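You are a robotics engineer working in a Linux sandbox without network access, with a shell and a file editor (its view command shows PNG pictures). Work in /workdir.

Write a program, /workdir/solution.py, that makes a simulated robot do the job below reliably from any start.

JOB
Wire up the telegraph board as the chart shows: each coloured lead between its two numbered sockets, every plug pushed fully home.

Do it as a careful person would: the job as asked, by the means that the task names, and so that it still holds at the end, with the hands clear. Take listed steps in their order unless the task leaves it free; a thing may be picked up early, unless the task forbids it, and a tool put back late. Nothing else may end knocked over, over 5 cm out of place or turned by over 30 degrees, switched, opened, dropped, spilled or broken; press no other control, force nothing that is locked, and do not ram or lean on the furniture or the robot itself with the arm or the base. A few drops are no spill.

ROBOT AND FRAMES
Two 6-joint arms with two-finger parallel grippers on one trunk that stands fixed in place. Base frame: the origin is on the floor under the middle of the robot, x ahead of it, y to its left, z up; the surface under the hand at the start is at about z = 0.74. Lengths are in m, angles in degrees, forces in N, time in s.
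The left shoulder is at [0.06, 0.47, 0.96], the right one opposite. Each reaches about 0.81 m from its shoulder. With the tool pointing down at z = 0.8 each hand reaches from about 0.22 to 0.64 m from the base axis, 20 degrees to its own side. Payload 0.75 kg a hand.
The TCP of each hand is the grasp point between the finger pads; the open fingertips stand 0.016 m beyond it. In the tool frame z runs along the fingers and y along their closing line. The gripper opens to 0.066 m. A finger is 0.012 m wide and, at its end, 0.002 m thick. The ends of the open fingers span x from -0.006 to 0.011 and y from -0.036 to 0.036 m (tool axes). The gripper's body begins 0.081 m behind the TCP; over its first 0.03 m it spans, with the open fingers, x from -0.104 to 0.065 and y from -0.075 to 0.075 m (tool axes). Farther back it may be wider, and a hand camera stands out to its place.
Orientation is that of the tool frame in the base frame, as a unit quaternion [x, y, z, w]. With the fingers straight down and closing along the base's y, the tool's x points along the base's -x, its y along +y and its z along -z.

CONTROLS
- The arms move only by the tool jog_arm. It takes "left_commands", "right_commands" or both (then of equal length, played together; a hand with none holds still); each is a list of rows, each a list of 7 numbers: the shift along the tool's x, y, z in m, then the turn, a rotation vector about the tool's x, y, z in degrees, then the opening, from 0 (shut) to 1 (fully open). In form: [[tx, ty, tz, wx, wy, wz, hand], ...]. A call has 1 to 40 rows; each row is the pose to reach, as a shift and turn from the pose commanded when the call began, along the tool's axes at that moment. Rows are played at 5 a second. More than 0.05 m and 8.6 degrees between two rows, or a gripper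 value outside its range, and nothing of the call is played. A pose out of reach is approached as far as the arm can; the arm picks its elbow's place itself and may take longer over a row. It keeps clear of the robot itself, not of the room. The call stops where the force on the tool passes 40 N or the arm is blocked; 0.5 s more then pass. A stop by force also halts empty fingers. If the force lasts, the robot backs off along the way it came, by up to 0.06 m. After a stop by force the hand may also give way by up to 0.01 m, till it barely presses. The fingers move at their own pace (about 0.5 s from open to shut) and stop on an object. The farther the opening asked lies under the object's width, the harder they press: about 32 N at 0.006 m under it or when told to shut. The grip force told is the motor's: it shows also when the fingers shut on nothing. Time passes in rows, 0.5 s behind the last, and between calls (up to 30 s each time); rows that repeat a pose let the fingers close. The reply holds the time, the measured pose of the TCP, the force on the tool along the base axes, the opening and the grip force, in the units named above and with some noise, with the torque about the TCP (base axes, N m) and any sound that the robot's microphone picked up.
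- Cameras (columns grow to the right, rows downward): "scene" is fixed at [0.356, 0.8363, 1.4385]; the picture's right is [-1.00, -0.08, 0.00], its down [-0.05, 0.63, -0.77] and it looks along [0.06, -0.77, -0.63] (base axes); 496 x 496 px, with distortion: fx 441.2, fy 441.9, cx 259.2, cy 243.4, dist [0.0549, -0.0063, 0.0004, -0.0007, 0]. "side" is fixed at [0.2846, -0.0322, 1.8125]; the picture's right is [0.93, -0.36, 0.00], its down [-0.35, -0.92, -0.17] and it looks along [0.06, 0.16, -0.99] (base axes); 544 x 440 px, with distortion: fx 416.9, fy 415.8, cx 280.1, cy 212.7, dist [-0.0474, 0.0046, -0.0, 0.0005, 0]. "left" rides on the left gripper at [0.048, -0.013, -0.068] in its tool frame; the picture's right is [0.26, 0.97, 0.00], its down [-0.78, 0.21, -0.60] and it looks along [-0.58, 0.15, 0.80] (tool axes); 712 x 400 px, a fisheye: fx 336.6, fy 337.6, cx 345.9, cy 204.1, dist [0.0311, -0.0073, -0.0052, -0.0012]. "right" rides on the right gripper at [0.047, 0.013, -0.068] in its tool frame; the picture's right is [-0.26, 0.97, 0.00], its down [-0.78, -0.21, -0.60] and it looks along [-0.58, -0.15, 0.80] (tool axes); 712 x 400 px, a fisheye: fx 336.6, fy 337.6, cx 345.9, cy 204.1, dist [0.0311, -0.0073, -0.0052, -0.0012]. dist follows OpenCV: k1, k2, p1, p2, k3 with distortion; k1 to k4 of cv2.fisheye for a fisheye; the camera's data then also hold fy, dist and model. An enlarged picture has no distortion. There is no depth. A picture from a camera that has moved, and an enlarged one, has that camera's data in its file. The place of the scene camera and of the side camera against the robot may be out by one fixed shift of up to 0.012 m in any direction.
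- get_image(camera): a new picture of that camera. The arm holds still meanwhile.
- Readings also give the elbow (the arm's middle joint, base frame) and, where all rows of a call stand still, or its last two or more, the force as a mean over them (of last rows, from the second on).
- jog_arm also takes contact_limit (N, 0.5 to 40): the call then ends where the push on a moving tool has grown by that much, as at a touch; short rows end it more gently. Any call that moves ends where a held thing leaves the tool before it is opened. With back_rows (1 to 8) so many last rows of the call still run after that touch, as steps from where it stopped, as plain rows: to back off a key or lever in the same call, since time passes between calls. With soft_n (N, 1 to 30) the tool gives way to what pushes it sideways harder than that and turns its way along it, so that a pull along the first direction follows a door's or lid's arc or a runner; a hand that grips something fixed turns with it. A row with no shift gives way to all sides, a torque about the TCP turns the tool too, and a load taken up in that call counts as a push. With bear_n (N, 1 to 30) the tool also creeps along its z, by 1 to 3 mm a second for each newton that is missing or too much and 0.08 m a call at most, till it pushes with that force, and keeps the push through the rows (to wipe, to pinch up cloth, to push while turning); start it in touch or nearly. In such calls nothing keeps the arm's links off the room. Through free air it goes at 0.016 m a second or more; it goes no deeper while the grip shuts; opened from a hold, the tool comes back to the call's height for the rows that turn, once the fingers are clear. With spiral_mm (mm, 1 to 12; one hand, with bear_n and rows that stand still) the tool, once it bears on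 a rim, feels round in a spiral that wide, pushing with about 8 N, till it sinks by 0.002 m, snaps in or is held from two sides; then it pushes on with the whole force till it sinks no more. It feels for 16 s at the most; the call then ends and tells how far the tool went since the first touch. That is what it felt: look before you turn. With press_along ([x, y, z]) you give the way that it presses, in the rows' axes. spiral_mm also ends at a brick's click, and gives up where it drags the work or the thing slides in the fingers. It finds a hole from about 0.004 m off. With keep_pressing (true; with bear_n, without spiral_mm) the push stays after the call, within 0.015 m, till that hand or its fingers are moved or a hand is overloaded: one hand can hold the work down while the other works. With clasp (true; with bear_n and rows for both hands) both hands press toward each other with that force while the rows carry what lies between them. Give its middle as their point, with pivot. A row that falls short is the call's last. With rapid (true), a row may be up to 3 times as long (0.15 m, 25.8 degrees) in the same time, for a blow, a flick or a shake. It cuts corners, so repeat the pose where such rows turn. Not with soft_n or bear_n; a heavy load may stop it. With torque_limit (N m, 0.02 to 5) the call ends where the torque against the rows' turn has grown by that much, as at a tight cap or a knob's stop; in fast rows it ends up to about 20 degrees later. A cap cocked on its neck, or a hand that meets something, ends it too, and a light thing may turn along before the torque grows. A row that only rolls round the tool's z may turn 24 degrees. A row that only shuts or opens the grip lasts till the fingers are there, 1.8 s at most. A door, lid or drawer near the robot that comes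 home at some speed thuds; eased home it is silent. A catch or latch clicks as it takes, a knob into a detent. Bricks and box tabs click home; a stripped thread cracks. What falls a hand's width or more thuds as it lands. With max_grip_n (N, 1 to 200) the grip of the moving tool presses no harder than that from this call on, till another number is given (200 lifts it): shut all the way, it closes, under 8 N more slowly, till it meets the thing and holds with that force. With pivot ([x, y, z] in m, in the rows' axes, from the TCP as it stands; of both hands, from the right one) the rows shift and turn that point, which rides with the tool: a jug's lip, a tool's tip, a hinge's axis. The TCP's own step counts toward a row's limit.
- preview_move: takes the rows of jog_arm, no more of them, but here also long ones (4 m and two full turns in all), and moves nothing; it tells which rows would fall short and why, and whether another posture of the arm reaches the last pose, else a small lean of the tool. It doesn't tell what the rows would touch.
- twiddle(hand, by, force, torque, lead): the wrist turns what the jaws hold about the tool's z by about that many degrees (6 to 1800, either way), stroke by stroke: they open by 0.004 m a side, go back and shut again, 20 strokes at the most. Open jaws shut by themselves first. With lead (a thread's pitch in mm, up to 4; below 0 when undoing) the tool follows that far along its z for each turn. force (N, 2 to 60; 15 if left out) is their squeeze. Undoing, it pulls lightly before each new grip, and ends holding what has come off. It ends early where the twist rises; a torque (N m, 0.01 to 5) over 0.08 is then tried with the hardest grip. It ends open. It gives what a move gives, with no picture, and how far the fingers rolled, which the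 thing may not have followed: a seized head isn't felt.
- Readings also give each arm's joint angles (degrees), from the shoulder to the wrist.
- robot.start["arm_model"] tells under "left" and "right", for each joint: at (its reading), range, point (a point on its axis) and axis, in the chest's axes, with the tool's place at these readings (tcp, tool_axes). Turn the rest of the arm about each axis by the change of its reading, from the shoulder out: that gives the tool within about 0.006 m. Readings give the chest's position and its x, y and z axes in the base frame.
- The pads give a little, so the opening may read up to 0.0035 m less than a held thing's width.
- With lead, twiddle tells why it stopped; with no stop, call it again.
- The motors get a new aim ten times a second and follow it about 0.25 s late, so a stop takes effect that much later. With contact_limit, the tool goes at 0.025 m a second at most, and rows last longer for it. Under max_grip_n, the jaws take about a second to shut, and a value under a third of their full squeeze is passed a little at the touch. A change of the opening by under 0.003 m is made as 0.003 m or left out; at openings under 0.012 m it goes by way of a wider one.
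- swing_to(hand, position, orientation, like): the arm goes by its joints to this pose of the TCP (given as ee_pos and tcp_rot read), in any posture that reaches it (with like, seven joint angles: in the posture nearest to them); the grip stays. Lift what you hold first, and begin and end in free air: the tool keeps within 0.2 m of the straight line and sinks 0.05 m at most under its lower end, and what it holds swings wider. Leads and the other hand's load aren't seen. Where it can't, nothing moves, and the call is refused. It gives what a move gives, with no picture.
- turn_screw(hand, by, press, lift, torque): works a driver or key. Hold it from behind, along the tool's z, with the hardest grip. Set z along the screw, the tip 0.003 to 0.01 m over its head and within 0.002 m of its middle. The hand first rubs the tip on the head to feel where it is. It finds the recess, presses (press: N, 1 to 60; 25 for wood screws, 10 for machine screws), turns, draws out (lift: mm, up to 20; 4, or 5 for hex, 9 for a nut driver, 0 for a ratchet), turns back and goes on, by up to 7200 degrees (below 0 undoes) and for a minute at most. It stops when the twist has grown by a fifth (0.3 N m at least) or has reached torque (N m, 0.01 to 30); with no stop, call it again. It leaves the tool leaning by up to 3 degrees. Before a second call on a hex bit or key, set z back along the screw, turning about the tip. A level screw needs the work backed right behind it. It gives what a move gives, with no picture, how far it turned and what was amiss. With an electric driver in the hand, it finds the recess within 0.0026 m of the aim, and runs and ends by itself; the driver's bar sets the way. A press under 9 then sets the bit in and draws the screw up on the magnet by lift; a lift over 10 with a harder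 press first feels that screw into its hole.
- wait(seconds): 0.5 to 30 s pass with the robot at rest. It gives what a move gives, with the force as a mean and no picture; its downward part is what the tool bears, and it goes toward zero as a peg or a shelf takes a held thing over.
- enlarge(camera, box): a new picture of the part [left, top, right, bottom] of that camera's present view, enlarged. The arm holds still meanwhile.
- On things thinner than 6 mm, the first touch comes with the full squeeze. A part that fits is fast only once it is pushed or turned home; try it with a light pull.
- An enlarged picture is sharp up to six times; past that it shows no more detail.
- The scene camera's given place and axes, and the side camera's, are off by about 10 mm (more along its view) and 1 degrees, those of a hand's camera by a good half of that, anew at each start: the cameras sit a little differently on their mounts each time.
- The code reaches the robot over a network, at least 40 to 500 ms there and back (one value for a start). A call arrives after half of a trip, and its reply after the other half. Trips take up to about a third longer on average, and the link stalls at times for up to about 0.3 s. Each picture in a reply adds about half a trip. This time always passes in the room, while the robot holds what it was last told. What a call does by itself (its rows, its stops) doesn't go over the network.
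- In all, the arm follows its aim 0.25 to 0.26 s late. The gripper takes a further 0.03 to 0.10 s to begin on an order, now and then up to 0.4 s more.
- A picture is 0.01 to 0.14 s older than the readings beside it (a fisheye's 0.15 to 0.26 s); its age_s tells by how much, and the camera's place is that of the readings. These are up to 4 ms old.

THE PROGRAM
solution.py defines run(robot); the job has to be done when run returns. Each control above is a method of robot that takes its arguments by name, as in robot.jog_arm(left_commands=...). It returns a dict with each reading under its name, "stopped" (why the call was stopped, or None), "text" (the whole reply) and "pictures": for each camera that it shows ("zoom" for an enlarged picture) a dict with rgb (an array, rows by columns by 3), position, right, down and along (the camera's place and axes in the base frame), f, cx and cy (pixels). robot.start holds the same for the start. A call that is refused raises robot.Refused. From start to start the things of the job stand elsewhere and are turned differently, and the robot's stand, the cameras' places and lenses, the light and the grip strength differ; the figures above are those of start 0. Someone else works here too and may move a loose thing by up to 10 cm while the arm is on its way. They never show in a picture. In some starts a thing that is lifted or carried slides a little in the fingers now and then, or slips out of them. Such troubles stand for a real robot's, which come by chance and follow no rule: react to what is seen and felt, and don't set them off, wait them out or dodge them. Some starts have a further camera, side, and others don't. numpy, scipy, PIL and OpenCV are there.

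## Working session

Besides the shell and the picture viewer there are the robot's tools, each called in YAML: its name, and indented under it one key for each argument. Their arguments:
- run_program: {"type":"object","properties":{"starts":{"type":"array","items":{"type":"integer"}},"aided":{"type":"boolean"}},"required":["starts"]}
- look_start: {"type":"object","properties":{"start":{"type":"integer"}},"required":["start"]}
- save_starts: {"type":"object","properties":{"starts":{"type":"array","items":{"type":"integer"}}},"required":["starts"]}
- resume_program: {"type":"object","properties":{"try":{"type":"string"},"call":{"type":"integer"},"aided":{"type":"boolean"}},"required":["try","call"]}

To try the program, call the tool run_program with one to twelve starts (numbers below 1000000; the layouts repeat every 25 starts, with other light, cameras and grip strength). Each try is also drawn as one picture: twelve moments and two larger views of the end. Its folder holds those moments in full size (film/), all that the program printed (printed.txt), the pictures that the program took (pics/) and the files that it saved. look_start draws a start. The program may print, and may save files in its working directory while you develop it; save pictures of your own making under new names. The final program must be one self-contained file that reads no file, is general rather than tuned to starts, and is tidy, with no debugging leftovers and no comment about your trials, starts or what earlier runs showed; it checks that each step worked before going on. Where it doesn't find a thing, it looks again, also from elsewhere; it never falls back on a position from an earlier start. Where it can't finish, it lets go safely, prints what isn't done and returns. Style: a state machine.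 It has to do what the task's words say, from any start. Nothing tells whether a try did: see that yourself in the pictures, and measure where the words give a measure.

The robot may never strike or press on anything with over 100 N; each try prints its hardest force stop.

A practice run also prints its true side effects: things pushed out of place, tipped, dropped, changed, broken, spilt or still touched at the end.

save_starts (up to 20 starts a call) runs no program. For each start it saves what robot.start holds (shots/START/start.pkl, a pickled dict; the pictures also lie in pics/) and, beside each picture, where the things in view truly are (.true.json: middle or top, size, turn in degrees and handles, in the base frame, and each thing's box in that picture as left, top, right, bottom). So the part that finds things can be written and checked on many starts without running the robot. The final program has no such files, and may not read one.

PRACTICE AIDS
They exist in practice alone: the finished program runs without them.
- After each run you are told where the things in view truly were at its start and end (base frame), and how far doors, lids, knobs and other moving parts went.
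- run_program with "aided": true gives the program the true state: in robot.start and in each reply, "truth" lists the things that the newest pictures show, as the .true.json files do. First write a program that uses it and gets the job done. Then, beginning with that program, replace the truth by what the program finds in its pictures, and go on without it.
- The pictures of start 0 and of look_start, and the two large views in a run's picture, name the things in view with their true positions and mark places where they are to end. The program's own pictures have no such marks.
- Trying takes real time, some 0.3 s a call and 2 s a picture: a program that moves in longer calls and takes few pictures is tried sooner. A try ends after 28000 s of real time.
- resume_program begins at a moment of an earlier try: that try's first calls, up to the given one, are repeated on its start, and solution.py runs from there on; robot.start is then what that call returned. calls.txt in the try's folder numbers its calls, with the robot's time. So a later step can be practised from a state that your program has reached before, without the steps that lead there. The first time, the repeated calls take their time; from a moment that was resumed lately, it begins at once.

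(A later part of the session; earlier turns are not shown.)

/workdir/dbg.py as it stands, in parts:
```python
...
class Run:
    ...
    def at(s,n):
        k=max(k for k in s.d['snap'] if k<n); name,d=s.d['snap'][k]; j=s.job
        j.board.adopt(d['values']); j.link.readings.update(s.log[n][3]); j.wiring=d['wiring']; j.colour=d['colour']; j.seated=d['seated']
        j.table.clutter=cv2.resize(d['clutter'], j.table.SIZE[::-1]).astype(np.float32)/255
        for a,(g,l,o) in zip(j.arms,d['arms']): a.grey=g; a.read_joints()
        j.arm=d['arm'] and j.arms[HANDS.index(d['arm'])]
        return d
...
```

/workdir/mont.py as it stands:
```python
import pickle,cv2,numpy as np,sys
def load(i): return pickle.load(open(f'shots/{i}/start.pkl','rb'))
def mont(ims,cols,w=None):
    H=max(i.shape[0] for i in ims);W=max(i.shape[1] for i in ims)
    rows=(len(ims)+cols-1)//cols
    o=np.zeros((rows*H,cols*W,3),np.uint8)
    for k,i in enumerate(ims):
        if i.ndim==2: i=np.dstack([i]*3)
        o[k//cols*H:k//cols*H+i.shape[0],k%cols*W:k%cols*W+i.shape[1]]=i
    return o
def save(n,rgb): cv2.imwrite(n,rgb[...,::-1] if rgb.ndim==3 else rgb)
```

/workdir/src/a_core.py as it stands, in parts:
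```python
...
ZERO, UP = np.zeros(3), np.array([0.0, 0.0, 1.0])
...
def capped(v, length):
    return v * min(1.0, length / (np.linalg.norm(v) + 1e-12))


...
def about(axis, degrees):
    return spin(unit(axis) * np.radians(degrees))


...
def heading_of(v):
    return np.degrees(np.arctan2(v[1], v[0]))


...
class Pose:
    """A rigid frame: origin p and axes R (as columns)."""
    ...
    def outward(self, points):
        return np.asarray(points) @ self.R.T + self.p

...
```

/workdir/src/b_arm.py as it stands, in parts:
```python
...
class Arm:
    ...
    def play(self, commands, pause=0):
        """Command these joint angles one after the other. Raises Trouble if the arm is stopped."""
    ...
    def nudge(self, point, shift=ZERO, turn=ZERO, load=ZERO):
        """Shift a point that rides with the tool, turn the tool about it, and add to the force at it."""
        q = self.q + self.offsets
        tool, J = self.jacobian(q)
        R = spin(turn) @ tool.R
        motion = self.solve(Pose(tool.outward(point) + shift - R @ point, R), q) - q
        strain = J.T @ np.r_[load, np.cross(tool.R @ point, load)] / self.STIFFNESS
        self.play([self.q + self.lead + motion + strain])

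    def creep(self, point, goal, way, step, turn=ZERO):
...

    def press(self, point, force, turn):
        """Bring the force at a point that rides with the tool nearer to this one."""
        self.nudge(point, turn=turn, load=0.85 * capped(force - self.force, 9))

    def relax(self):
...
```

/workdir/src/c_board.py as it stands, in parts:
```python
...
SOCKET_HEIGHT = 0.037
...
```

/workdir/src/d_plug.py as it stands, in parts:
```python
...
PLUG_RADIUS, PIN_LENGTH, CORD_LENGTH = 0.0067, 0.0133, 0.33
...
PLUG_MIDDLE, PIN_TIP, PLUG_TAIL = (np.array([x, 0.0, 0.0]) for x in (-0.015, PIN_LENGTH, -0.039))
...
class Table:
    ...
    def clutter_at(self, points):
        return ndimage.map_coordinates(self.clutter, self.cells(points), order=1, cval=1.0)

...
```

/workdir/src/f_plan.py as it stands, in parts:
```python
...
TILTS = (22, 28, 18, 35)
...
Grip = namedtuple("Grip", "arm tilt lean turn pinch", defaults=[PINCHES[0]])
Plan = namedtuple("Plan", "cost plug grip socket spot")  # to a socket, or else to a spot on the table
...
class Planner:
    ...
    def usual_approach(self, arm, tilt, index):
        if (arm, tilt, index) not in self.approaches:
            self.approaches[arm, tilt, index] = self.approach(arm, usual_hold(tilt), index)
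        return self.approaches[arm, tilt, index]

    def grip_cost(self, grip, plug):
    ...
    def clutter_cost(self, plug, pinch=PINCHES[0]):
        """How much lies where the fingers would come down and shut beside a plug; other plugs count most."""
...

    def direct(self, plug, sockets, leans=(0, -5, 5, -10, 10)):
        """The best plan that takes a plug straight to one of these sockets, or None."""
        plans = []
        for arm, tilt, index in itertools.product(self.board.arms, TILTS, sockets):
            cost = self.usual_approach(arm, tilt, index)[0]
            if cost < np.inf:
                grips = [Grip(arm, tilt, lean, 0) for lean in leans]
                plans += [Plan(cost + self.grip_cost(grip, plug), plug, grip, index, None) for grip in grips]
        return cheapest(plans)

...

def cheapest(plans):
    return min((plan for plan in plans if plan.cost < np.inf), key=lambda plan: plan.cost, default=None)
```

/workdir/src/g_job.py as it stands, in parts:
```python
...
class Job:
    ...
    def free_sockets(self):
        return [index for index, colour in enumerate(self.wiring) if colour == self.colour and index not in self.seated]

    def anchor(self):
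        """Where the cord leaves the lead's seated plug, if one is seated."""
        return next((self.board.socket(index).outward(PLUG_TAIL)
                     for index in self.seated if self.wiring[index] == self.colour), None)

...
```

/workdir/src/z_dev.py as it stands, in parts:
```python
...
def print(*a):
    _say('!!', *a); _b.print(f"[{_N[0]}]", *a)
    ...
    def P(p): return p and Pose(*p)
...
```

View /workdir/v/s.png

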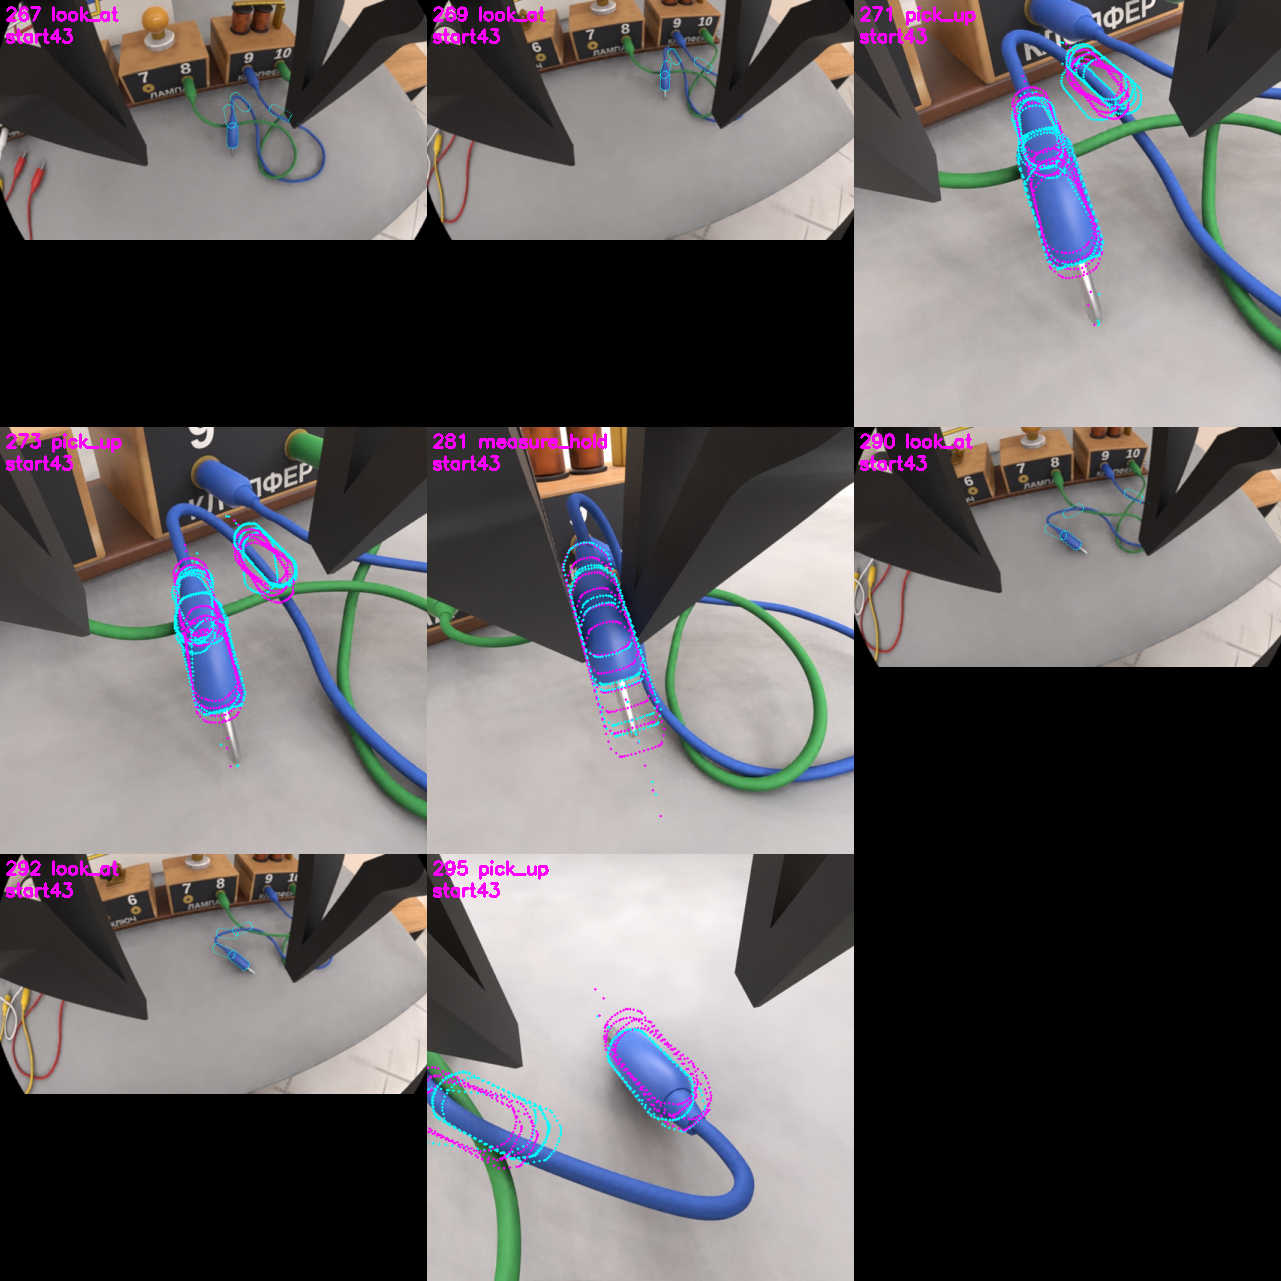

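```bash
cd /workdir && cat > t42.py <<'E'
from dbg import *
R=Run('025_start43'); R.at(292); j=R.job; P=j.planner; print(j.board.face.p)
L,Rt=j.arms
H=range(-180,180,15)
print(' '*14+''.join(f'{h:<12d}' if h%90==0 else '' for h in H))
for x in (0.33,0.37,0.41,0.45):
  for y in (-0.06,-0.03,0,0.03,0.06,0.09):
    s='';t=''
    for h in H:
        p=Pose([x,y,j.board.table+PLUG_RADIUS],about(UP,h))
        d=P.direct(p,[5],leans=(0,-5,5,-10,10,-15,15))
        s+='. ' if not d else f'{min(9,int(d.cost))} '
        c=min(P.grip_cost(Grip(Rt,tl,le,tu),p) for tl in (22,8,35) for le in (0,10,-10) for tu in (0,180))
        c0=min(P.grip_cost(Grip(Rt,tl,le,0),p) for tl in (22,8,35) for le in (0,10,-10))
        t+='. ' if c==np.inf else 'o ' if c0<np.inf else 'r '
    print(f'{x:.2f} {y:5.2f} L  ',s,' R ',t)
E
python3 t42.py
```

```text
[0.5 0.1 0.8]
              -180        -90         0           90          
0.33 -0.06 L   . 2 1 0 0 0 0 0 0 0 0 0 0 1 2 3 . . . . . . . .   R  o o o o r o o o o o o o o o o o o o o o o o o o 
0.33 -0.03 L   2 1 0 0 0 0 0 0 0 0 0 0 0 0 0 1 3 . . . . . . .   R  o o o o r o o o o o o o o o o o o o o o o o o o 
0.33  0.00 L   1 0 0 0 0 0 0 0 0 0 0 0 0 0 0 0 1 2 . . . . . 2   R  o o o o r r o o o o o o o o o o o o o o o o o o 
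0.33  0.03 L   0 0 0 0 0 0 0 0 0 0 0 0 0 0 0 0 0 1 2 . . . 2 1   R  o o r r r r r o o o o o o o o o o o o o o o o o 
0.33  0.06 L   0 0 0 0 0 0 0 0 0 0 0 0 0 0 0 0 0 0 0 1 . 1 0 0   R  r r r r r r r r r o o o o o o o o o o o o o o o 
0.33  0.09 L   0 0 0 0 0 0 0 0 0 0 0 0 0 0 0 0 0 0 0 0 2 1 0 0   R  r r r r r r r r r r . o o o o o o o o o o o . . 
0.37 -0.06 L   . . 2 1 0 0 0 0 0 0 0 0 0 1 2 . . . . . . . . .   R  o o o o r o o o o o o o o o o o o o o o o o o o 
0.37 -0.03 L   . 2 1 0 0 0 0 0 0 0 0 0 0 0 1 2 . . . . . . . .   R  o o o o r o o o o o o o o o o o o o o o o o o o 
0.37  0.00 L   2 1 0 0 0 0 0 0 0 0 0 0 0 0 0 1 2 . . . . . . .   R  o o r r r r o o o o o o o o o o o o o o o o o o 
0.37  0.03 L   1 0 0 0 0 0 0 0 0 0 0 0 0 0 0 0 1 2 . . . . . 3   R  r r r r r r r r o o o o o o o o o o o o o o o o 
0.37  0.06 L   0 0 0 0 0 0 0 0 0 0 0 0 0 0 0 0 0 0 1 . . . 2 1   R  r r r r r r r r r r o o o o o o o o o o o o o r 
0.37  0.09 L   0 0 0 0 0 0 0 0 0 0 0 0 0 0 0 0 0 0 0 0 2 . 0 0   R  r r r r r r r r r . . . o o o o o o o o o . . . 
0.41 -0.06 L   . . . 2 1 0 0 0 0 0 0 0 1 2 . . . . . . . . . .   R  o o o r r o o o o o o o o o o o o o o o o o o o 
0.41 -0.03 L   . . 2 1 0 0 0 0 0 0 0 0 0 1 2 . . . . . . . . .   R  o o r r r r o o o o o o o o o o o o o o o o o o 
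0.41  0.00 L   . 3 2 1 0 0 0 0 0 0 0 0 0 0 1 2 3 . . . . . . .   R  r r r r r r r r o o o o o o o o o o o o o o o o 
0.41  0.03 L   3 2 1 0 0 0 0 0 0 0 0 0 0 0 0 1 2 3 . . . . . .   R  r r r r r r r r r r o o o o o o o o o o o o o r 
0.41  0.06 L   2 1 0 0 0 0 0 0 0 0 0 0 0 0 0 0 0 1 3 . . . . .   R  r r r r r r r r r . . . o o o o o o o o o . . . 
0.41  0.09 L   1 0 0 0 0 0 0 0 0 0 0 0 0 0 0 0 0 0 1 2 . . . 2   R  . r r r r r r r . . . . . o o o o o o o . . . . 
0.45 -0.06 L   . . . . . 2 0 0 0 0 0 1 2 . . . . . . . . . . .   R  r r r r r r o o o o o o o o o o o o o o o o r r 
0.45 -0.03 L   . . . . 2 1 0 0 0 0 0 0 1 2 3 . . . . . . . . .   R  r r r r r r r r o o o o o o o o o o o o o o r r 
0.45  0.00 L   . . . . 1 0 0 0 0 0 0 0 0 1 1 3 . . . . . . . .   R  r r r r r r r r r o o o o o o o o o o o o o r r 
0.45  0.03 L   . . . . 1 0 0 0 0 0 0 0 0 0 0 1 2 . . . . . . .   R  r r r r r r r r . . . o o o o o o o o o o . . . 
0.45  0.06 L   . . . . 1 0 0 0 0 0 0 0 0 0 0 0 1 2 . . . . . .   R  . r r r r r r . . . . . o o o o o o o o . . . . 
0.45  0.09 L   . . . . 1 0 0 0 0 0 0 0 0 0 0 0 0 1 2 . . . . .   R  . . . . . . . . . . . . . o o o o o o . . . . . 
```

```bash
cd /workdir && for s in 29 33 38 43 46 48; do echo == $s; grep -h "pick_up [a-z]* [lr]\|draw_free\|grasp" runs/025_start$s/out.txt | sed -e 's/np.float64//; s/ cost.*//; s/ *grasp (/g(/; s/ w 0.*plug dz/ dz/; s/ open.*//; s/pick_up //' | awk '/draw_free/{printf " DF"; next} /g\(/{printf " %s %s %s",$2,$4,$5; next} {printf "\n%s",$0}' | awk '!s[$2 $7 $8 $9 $10]++' | cut -c1-130 | head -18; echo; done
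```

```text
== 29

[46] white l (22, -10, 0) [428. -13. 746.] h19 -> 3 (-0.0145)) 0.7  DF
[85] white l (18, 0, 0) [418. 419. 747.] h42 -> 1 (-0.0145)) 1.1 
[117] green l (35, 0, 0) [436.  88. 746.] h11 -> 8 (-0.0145)) -0.2 
[143] green r (22, 0, 0) [382.   8. 746.] h-11 -> 10 (-0.0145)) -0.2  DF
[186] green r (28, 0, 0) [394. -46. 746.] h42 -> 8 (-0.0145)) -0.9 
[210] green r (28, 0, 0) [382.   3. 746.] h47 -> 8 (-0.0145)) -0.9 
[236] green r (28, 0, 0) [386. -52. 746.] h32 -> 8 0.012) -0.9 
[257] blue r (22, 0, 0) [ 364. -135.  746.] h-14 -> 9 (-0.0145)) -0.1  DF
[297] blue l (22, -10, 0) [408. -25. 746.] h24 -> 6 (-0.0145)) -0.7 
[334] yellow l (22, 0, 0) [443. 399. 746.] h23 -> 4 (-0.0145)) 0.5  DF
[374] yellow l (28, 0, 0) [404.  63. 746.] h-55 -> 7 0.012) 4.9 
[395] yellow l (28, 0, 0) [466.  72. 746.] h-29 -> 7 (-0.0145)) -0.4 
[429] red l (18, 0, 0) [465. 275. 746.] h-42 -> 2 (-0.0145)) -0.1  DF
[473] red l (18, 0, 0) [412. 224. 746.] h-45 -> 5 (-0.0145)) -0.6 
[509] green r (28, 5, 0) [360. -62. 746.] h60 -> 8 (-0.0145)) -0.8 

== 33

[46] white l (28, 0, 0) [465. -19. 744.] h-19 -> 3 (-0.0145)) 1.0  DF
[89] white l (18, 0, 0) [400. 376. 744.] h41 -> 1 (-0.0145)) 0.9 
[116] white l (18, 0, 0) [462. 300. 744.] h2 -> 1 -0.04) 0.7 
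[140] white l (22, 0, 0) [465. 335. 744.] h25 -> 1 (-0.0145)) 0.8 
[192] green l (28, -15, 0) [511. 356. 744.] h42 -> [400.   1. 744.] h0 (-0.0145)) -0.1  DF
[221] green r (22, 0, 0) [401. -14. 744.] h-6 -> 10 (-0.0145)) 0.4 
[260] green r (35, 0, 0) [401.  68. 744.] h81 -> 8 (-0.0145)) -0.3 
[304] blue r (18, 0, 0) [ 390. -191.  744.] h26 -> 9 (-0.0145)) 0.6  DF
[346] blue l (22, -10, 0) [395. -49. 744.] h22 -> 6 (-0.0145)) -0.6 
[389] yellow l (18, 5, 0) [409. 347. 744.] h4 -> 4 (-0.0145)) 1.0  DF
[430] yellow l (28, 0, 0) [402.  36. 744.] h-49 -> 7 0.012) 4.4 
[453] yellow l (28, 0, 0) [423.  82. 744.] h-30 -> 7 (-0.0145)) 0.5 
[490] red l (22, 0, 0) [394. 195. 744.] h13 -> 5 (-0.0145)) -0.2  DF
[529] red l (22, 0, 0) [376. 327. 744.] h71 -> 2 (-0.0235)) -0.7 

== 38

[47] white l (22, 0, 0) [386. -31. 748.] h-28 -> 1 (-0.0145)) 0.2  DF
[206] green l (22, 10, 0) [497.  97. 748.] h-80 -> [371. -16. 748.] h-30 (-0.0145)) 4.2 
[235] green l (22, 0, 0) [368.  69. 747.] h-34 -> [369. -23. 748.] h-0 (-0.0145)) -1.2  DF
[260] green r (22, 0, 0) [368. -25. 748.] h11 -> 10 (-0.0145)) -0.8 
[298] green r (35, 0, 0) [409.  74. 748.] h81 -> 8 (-0.0235)) -0.2 
[350] blue r (22, 0, 0) [ 483. -219.  747.] h6 -> 9 (-0.0145)) 0.3  DF
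[393] blue r (22, 0, 0) [420. -90. 748.] h20 -> [389. -23. 748.] h-0 (-0.0145)) -0.1 
[416] blue r (22, 0, 0) [409. -29. 747.] h51 -> [349. -23. 748.] h-0 (-0.0145)) 0.3 
[439] blue r (22, 0, 0) [353. -23. 748.] h64 -> [409. -23. 748.] h-0 (-0.0145)) 0.2 
[458] blue l (22, -10, 0) [400. -25. 747.] h36 -> 6 (-0.0145)) -0.1 
[495] yellow l (18, 0, 0) [450. 387. 747.] h2 -> 4 (-0.0145)) 0.9  DF
[535] yellow l (35, 10, 0) [405.  91. 748.] h-38 -> 7 (-0.0145)) -0.4 
[670] red l (22, 0, 0) [402. 201. 748.] h76 -> 2 (-0.0145)) -0.7  DF
[717] red l (22, 0, 0) [429. 161. 747.] h-52 -> 5
[722] red l (22, 0, 0) [429. 161. 747.] h-54 -> 5
[740] red l (22, 0, 0) [431. 170. 748.] h-59 -> 5 (-0.0145)) -0.6 
[878] white l (22, 0, 0) [354. 178. 748.] h-111 -> 3 (-0.0145)) 0.2 

== 43

[49] white l (35, 0, 0) [462. -32. 747.] h-19 -> 3 (-0.0145)) 1.0  DF
[92] white l (18, 0, 0) [363. 206. 748.] h-56 -> 1 (-0.0235)) 4.1 
[128] green r (35, 0, 0) [421.  78. 748.] h78 -> 8 (-0.0145)) 0.4  DF
[170] green r (22, 0, 0) [ 402. -135.  747.] h-80 -> 10 (-0.0145)) -0.8 
[204] blue r (22, 0, 0) [ 454. -188.  747.] h-30 -> 9 -0.04) 0.4  DF
[230] blue r (22, 0, 0) [ 469. -236.  747.] h10 -> 9 (-0.0235)) 3.4 
[269] blue r (22, 0, 180) [459. -98. 748.] h163 -> [383. -51. 747.] h-30 (-0.0145)) 17.4 
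[292] blue r (8, 0, 0) [424. -54. 747.] h-149 -> [381. -18. 747.] h0
[301] blue r (8, 0, 0) [423. -53. 748.] h-147 -> [381. -18. 747.] h0
[319] blue r (8, 0, 0) [423. -53. 748.] h-148 -> [381. -18. 747.] h0
[352] yellow l (18, 0, 0) [448. 297. 747.] h4 -> 4 (-0.0145)) 0.5  DF
[393] yellow l (28, 0, 0) [398.  78. 747.] h-67 -> 7 (-0.0145)) 0.8 
[427] red l (18, 0, 0) [450. 191. 747.] h-29 -> 2 (-0.0145)) -0.2  DF
[466] red l (18, 0, 0) [390. 184. 747.] h-56 -> 5 (-0.0145)) -0.2 
[504] blue r (8, 0, 0) [424. -53. 748.] h-148 -> [381. -18. 747.] h0
[513] blue r (8, 0, 0) [424. -54. 748.] h-147 -> [381. -18. 747.] h0
[522] blue r (8, 0, 0) [424. -54. 748.] h-148 -> [381. -18. 747.] h0

== 46

[50] white l (22, 0, 0) [456. -14. 748.] h-28 -> 3 (-0.0145)) 0.2  DF
[90] white l (22, 0, 0) [409. 433. 748.] h30 -> 1 (-0.0145)) 0.9 
[127] green l (35, 0, 0) [449. 102. 748.] h13 -> 8 (-0.0145)) -0.7  DF
[170] green r (28, 0, 0) [406.  71. 748.] h43 -> 10 (-0.0145)) -0.8 
[206] blue r (22, 0, 0) [ 411. -168.  748.] h-22 -> 9 (-0.0145)) 0.2  DF
[248] blue r (22, 0, 0) [ 430. -106.  747.] h-23 -> [391. -13. 748.] h-0 (-0.0145)) 0.1 
[266] blue l (18, -10, 0) [402. -10. 747.] h39 -> 6 (-0.0145)) -0.6 
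[303] yellow l (22, 0, 0) [481. 398. 747.] h37 -> 4 (-0.0145)) 0.6  DF
[343] yellow l (28, 0, 0) [415.  68. 748.] h-51 -> 7 0.012) 4.2 
[363] yellow l (28, 0, 0) [473.  71. 748.] h-29 -> 7 (-0.0145)) -0.3 
[396] red l (22, 0, 0) [482. 282. 747.] h14 -> 2 (-0.0145)) -0.0  DF
[433] red l (18, 0, 0) [411. 232. 747.] h-50 -> 5 (-0.0145)) -0.5 

== 48

[49] white l (28, 0, 0) [476.   3. 746.] h-11 -> 3 (-0.0145)) 0.9  DF
[91] white l (18, 0, 0) [404. 185. 746.] h-43 -> 1 (-0.0145)) 0.6 
[123] green r (35, 0, 0) [440.  43. 746.] h16 -> 8 (-0.0145)) -0.7  DF
[166] green r (22, 0, 0) [ 392. -159.  746.] h-43 -> 10 (-0.0145)) -0.5 
[200] blue r (35, 0, 0) [ 493. -158.  746.] h-6 -> 9 (-0.0145)) 0.3  DF
[246] blue r (22, 0, 0) [413. -58. 746.] h18 -> [404.  -3. 746.] h-0 (-0.0145)) 0.2 
[270] blue l (22, -5, 0) [406.  -1. 746.] h32 -> 6 (-0.0145)) 0.3 
[332] yellow l (18, 0, 0) [462. 400. 746.] h18 -> 4 (-0.0145)) 0.9  DF
[370] yellow l (35, -10, 0) [408. 104. 746.] h-57 -> 7 (-0.0145)) 0.7 
[417] red l (18, 0, 0) [449. 242. 746.] h-24 -> 2 (-0.0145)) -0.1  DF
[458] red l (18, 0, 0) [398. 181. 746.] h-54 -> 5 (-0.0145)) -0.2 
```

```bash
cd /workdir && ls src old && cp -r src old/src_025 && grep -n "MOST_FORCE\|STIFFNESS" src/*.py
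```

```text
old:
src1
src_020

src:
a_core.py
b_arm.py
c_board.py
d_plug.py
e_chart.py
f_plan.py
g_job.py
z_dev.py
src/b_arm.py:27:    STIFFNESS = np.array([120, 350, 300, 60, 135, 20])  # N m per radian
src/b_arm.py:204:        strain = J.T @ np.r_[load, np.cross(tool.R @ point, load)] / self.STIFFNESS
src/g_job.py:7:MOST_FORCE = 36  # N, just under the robot's own stop
src/g_job.py:472:                arm.press(self.held.p, idle + min(force, MOST_FORCE - way @ idle) * way, turn(*rock))
src/g_job.py:480:                arm.press(self.held.p, idle + min(max(force, 15), MOST_FORCE - way @ idle) * way, turn())
```

```bash
cd /workdir && cat > gp.py <<'E'
import glob,re,sys
for d in sorted(glob.glob(f'runs/{sys.argv[1]}_start*')):
    L=open(d+'/out.txt').read().splitlines()
    print(d[5:],' '.join(f"{m[1]}:{m[2]}" + ('*' if 'ring None' in l else '') for l in L for m in [re.search(r'gap (\d+) (\S+)',l)] if m))
E
python3 gp.py '02[05]'; grep -n "face" runs/025*/out.txt; grep "push 9" runs/025_start48/out.txt | cut -c1-220
```

```text
020_start0 1:-0.4 3:1.1 10:-0.0* 9:1.2* 6:-0.6 4:None* 7:1.4 2:0.1 1:-0.1 2:-0.2 3:1.0 4:None* 6:1.7* 7:0.9 9:0.9 10:-0.2
020_start1 1:0.4* 3:1.2* 10:0.5* 8:1.3 9:-0.3 6:-0.3* 7:-0.6* 4:0.2* 5:1.9* 2:-0.0* 1:0.7* 2:-0.2* 3:0.9* 4:0.7* 5:1.1 6:-0.1 7:-3.9 8:None 9:0.1 10:-0.3*
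020_start2 1:0.8 3:-0.2 10:-0.4 8:2.0 8:-0.4 9:-0.2 6:-0.0 4:0.3 7:0.2 5:-0.0 2:0.8 1:0.9 2:1.0* 3:-0.2 4:1.1* 5:0.4* 6:-0.1 7:1.0 8:-0.2 9:0.2 10:-0.2
020_start5 1:-0.7 3:-0.3 10:1.2* 8:1.8* 9:0.7* 6:-0.4 7:-0.8 4:-0.6* 5:0.4 2:2.6 2:0.6 1:-0.2 2:0.5 3:1.0* 4:-0.1 5:0.2 6:1.4* 7:0.2 8:2.3* 9:-0.2* 10:1.7*
025_start29 3:-0.6* 1:-0.5* 10:-0.0 9:-0.2 6:-0.8* 4:0.2* 7:-0.3* 2:-0.1 5:-0.5* 8:0.2 8:0.9* 9:-0.3 10:-0.2 1:-0.2* 2:-0.4 3:-0.7 4:-0.1 5:-0.6 6:-0.4 7:1.1*
025_start33 3:-0.2 1:3.8 1:-0.7 10:0.2 8:0.6 9:-0.3 6:-0.7 4:-0.4 7:-0.2 5:-0.1 2:-0.5 1:-0.1 2:-0.3* 3:-0.3 4:-0.4 5:-0.3 6:-0.2 7:-0.4 8:0.3 9:-0.1* 10:0.1*
025_start38 1:0.3* 10:-0.5 8:0.2 9:0.1 6:0.4 4:0.2 7:2.3 7:2.1 7:2.1 7:2.5* 7:1.5 2:0.2* 5:2.3 5:3.7* 5:3.6* 5:2.8* 5:3.1* 3:0.3* 1:0.3* 2:-0.2 3:0.3 4:-0.4 5:1.8* 5:1.8* 5:2.0* 5:3.4* 5:3.1* 5:1.7*
025_start43 3:-1.0 1:0.2 8:1.4 10:-0.2 9:0.5 4:-0.3 7:-0.3 2:-0.1 5:-0.2 8:1.0 9:0.1 10:0.1* 1:0.2* 2:0.6* 3:-0.2 4:1.0* 5:-0.2 7:1.3*
025_start46 3:0.6 1:-0.5 8:0.3 10:-0.1 9:-0.2 6:-0.5 4:0.1 7:-0.5 2:-0.5 5:-0.3 1:-0.2 2:-0.4 3:0.7 4:-0.2 5:-0.3 6:-0.5 7:-0.5 8:0.8 9:0.5* 10:-0.4
025_start48 3:-0.2 1:0.2* 8:0.4 10:0.3* 9:1.4 6:-0.6 4:-0.2 7:-0.4* 2:-0.3* 5:-0.3 1:-0.4* 2:-0.4* 3:-0.2* 4:-0.3* 5:-0.3 6:-0.6 7:-0.2 8:0.1 9:1.6* 10:-0.5
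runs/025_start29/out.txt:1:[42] face [539.1 146.6 776.6] -0.29
runs/025_start33/out.txt:1:[42] face [535.1 101.  774.4] 0.09
runs/025_start38/out.txt:1:[42] face [545.3  95.7 778.1] -0.45
runs/025_start43/out.txt:1:[42] face [535.9 102.3 777.7] 0.18
runs/025_start46/out.txt:1:[46] face [546.5 146.3 778.1] -0.34
runs/025_start48/out.txt:1:[42] face [539.8  96.4 776.4] -0.37
[237]   push 9 aim [0. 0.] IN snap n 7 7 ring [0.  0.1 0.8] entry [ 0.5 -1.2 -0.3] idle 5.0 3.7/12 5.4/7 6.8/8 7.8/15 9.3/20 10.4/22 12.3/20 12.2/20
```

```bash
cd /workdir && python3 - <<'E'
import re
def sub(path, old, new):
    s=open(path).read(); assert s.count(old)==1,(path,old,s.count(old)); open(path,'w').write(s.replace(old,new))
b='src/b_arm.py'
sub(b,"""    STIFFNESS = np.array([120, 350, 300, 60, 135, 20])  # N m per radian
""","""    STIFFNESS = np.array([85, 350, 300, 60, 135, 20])  # N m per radian
    MOST_LEAD = np.radians(6)  # a joint that stays farther behind its command counts as blocked
    MOST_FORCE = 33  # N, safely under the robot's own stop
""")
sub(b,'''        """Shift a point that rides with the tool, turn the tool about it, and add to the force at it."""
''','''        """Shift a point that rides with the tool, turn the tool about it, and add to the force at it.

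        What a joint cannot keep up of the force is given as a short shove.
        """
''')
sub(b,"""        self.play([self.q + self.lead + motion + strain])
""","""        lead = self.lead + motion + strain
        shove = [self.q + lead] * 3 * (np.abs(lead).max() > self.MOST_LEAD)
        self.play([*shove, self.q + np.clip(lead, -self.MOST_LEAD, self.MOST_LEAD)])
""".replace("* 3 * (np.abs(lead).max() > self.MOST_LEAD)","* 3 if np.abs(lead).max() > self.MOST_LEAD else []"))
sub(b,"""    def press(self, point, force, turn):
        \"\"\"Bring the force at a point that rides with the tool nearer to this one.\"\"\"
        self.nudge(point, turn=turn, load=0.85 * capped(force - self.force, 9))
""","""    def press(self, point, force, turn=ZERO):
        \"\"\"Bring the force at a point that rides with the tool nearer to this one.\"\"\"
        self.nudge(point, turn=turn, load=0.75 * capped(capped(force, self.MOST_FORCE) - self.force, 11))
""")

f='src/f_plan.py'
s=open(f).read()
i=s.index('    def direct(self'); k=s.index('def cheapest')
s=s[:i]+'''    def direct(self, plug, sockets, leans=(0, -5, 5, -10, 10, -15, 15)):
        """The best plan that takes a plug straight to one of these sockets, or None."""
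        plans = []
        for arm, tilt in itertools.product(self.board.arms, TILTS):
            cost, index = min((self.usual_approach(arm, tilt, index)[0], index) for index in sockets)
            if cost < np.inf:
                grips = [Grip(arm, tilt, lean, 0) for lean in leans]
                plans += [Plan(cost + self.grip_cost(grip, plug), plug, grip, index, None) for grip in grips]
        return cheapest(plans)

    def onward_cost(self, spot, plug, sockets):
        """The cost of taking a plug on from a spot, where its cord may turn it aside or back as it was."""
        costs = []
        for R in (spot.R, about(UP, 45) @ spot.R, about(UP, -45) @ spot.R, about(UP, heading_of(plug.R[:, 0]))):
            plan = self.direct(Pose(spot.outward(PLUG_TAIL) - R @ PLUG_TAIL, R), sockets, leans=(0,))
            if not (plan or costs):
                return 12 + 20 * abs(spot.p[1])
            costs.append(plan.cost if plan else 3)
        return np.mean(costs)

    def relay(self, plug, sockets, anchor, grips=None):
        """The best plan that lays a plug down where it can be taken to one of these sockets, or None."""
        if grips is None:
            grips = itertools.starmap(Grip, itertools.product(
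                self.board.arms, (*TILTS, 8), (0, -5, 5, -10, 10, -15, 15), (0, 180)))
            grips = sorted(((self.grip_cost(grip, plug), grip) for grip in grips), key=lambda pair: pair[0])
            grips = [pair for pair in grips if pair[0] < np.inf][:10]
        bed = np.stack(np.meshgrid(np.arange(-0.045, 0.02, 0.003), np.arange(-0.015, 0.016, 0.003), 0), -1)
        spots = []
        for x, y, heading in itertools.product(np.arange(-0.21, -0.07, 0.02), np.arange(-0.4, 0.41, 0.02),
                                               (-30, 0, 30, heading_of(plug.R[:, 0]))):
            R = about(UP, heading)
            spot = Pose(self.board.face.outward([x, y, PLUG_RADIUS - SOCKET_HEIGHT]) - R @ PLUG_MIDDLE, R)
            if anchor is None or np.linalg.norm(spot.outward(PLUG_TAIL) - anchor) < CORD_LENGTH - 0.06:
                spots.append((2 * self.clutter_cost(spot) + 10 * self.table.clutter_at(spot.outward(bed)).mean()
                              + 2 * np.linalg.norm(spot.p - plug.p) + abs(heading) / 200 + 10 * max(0, -0.18 - x), spot))
        best = None
        for cost, spot in sorted(spots, key=lambda pair: pair[0]):
            if best and cost >= best.cost:
                break
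            plan = cheapest(Plan(cost + own + self.grip_cost(grip, spot), plug, grip, None, spot) for own, grip in grips)
            if plan and not (best and plan.cost >= best.cost):
                plan = plan._replace(cost=plan.cost + self.onward_cost(spot, plug, sockets))
                best = cheapest(filter(None, [best, plan]))
        return best


'''+s[k:]
open(f,'w').write(s)
E
cat > t43.py <<'E'
from dbg import *
def pl(p): return f"{(1000*p.outward(PLUG_MIDDLE)).round()} h{heading_of(p.R[:,0]):.0f}"
for name,n in (('025_start43',269),('025_start43',292),('025_start38',393),('025_start38',416),('025_start38',439),('025_start46',248),('025_start48',246),('025_start33',192),('025_start38',206)):
    R=Run(name); d=R.at(n+1); j=R.job; plug=Pose(*d['plan'][1]); t=time.time()
    p=j.planner.direct(plug,j.free_sockets()) or j.planner.relay(plug,j.free_sockets(),j.anchor())
    print(name,n,j.colour,pl(plug),p.grip.arm.hand,p.grip[1:4],p.socket if p.spot is None else pl(p.spot),round(p.cost,1),round(time.time()-t,1),'s')
E
python3 t43.py
```

```text
025_start43 269 blue [459. -98. 747.] h163 right (22, 0, 180) [346. -18. 747.] h-30 2.8 2.7 s
025_start43 292 blue [424. -54. 747.] h-149 right (8, 0, 0) [366.   2. 747.] h0 2.0 2.3 s
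025_start38 393 blue [420. -90. 747.] h20 right (22, 0, 0) [374. -23. 748.] h-30 0.6 1.6 s
025_start38 416 blue [409. -29. 747.] h51 right (22, 0, 0) [375.  57. 748.] h30 0.7 1.3 s
025_start38 439 blue [353. -23. 748.] h64 left (18, -15, 0) 5 4.0 0.1 s
025_start46 248 blue [ 429. -105.  747.] h-23 left (35, -15, 0) 5 2.9 0.1 s
025_start48 246 blue [413. -58. 746.] h18 left (22, -15, 0) 5 2.7 0.1 s
025_start33 192 green [511. 356. 744.] h42 left (28, -15, 0) [365. -19. 744.] h0 4.9 2.5 s
025_start38 206 green [497.  97. 748.] h-80 left (22, 10, 0) [354. -43. 748.] h-30 3.1 4.4 s
```

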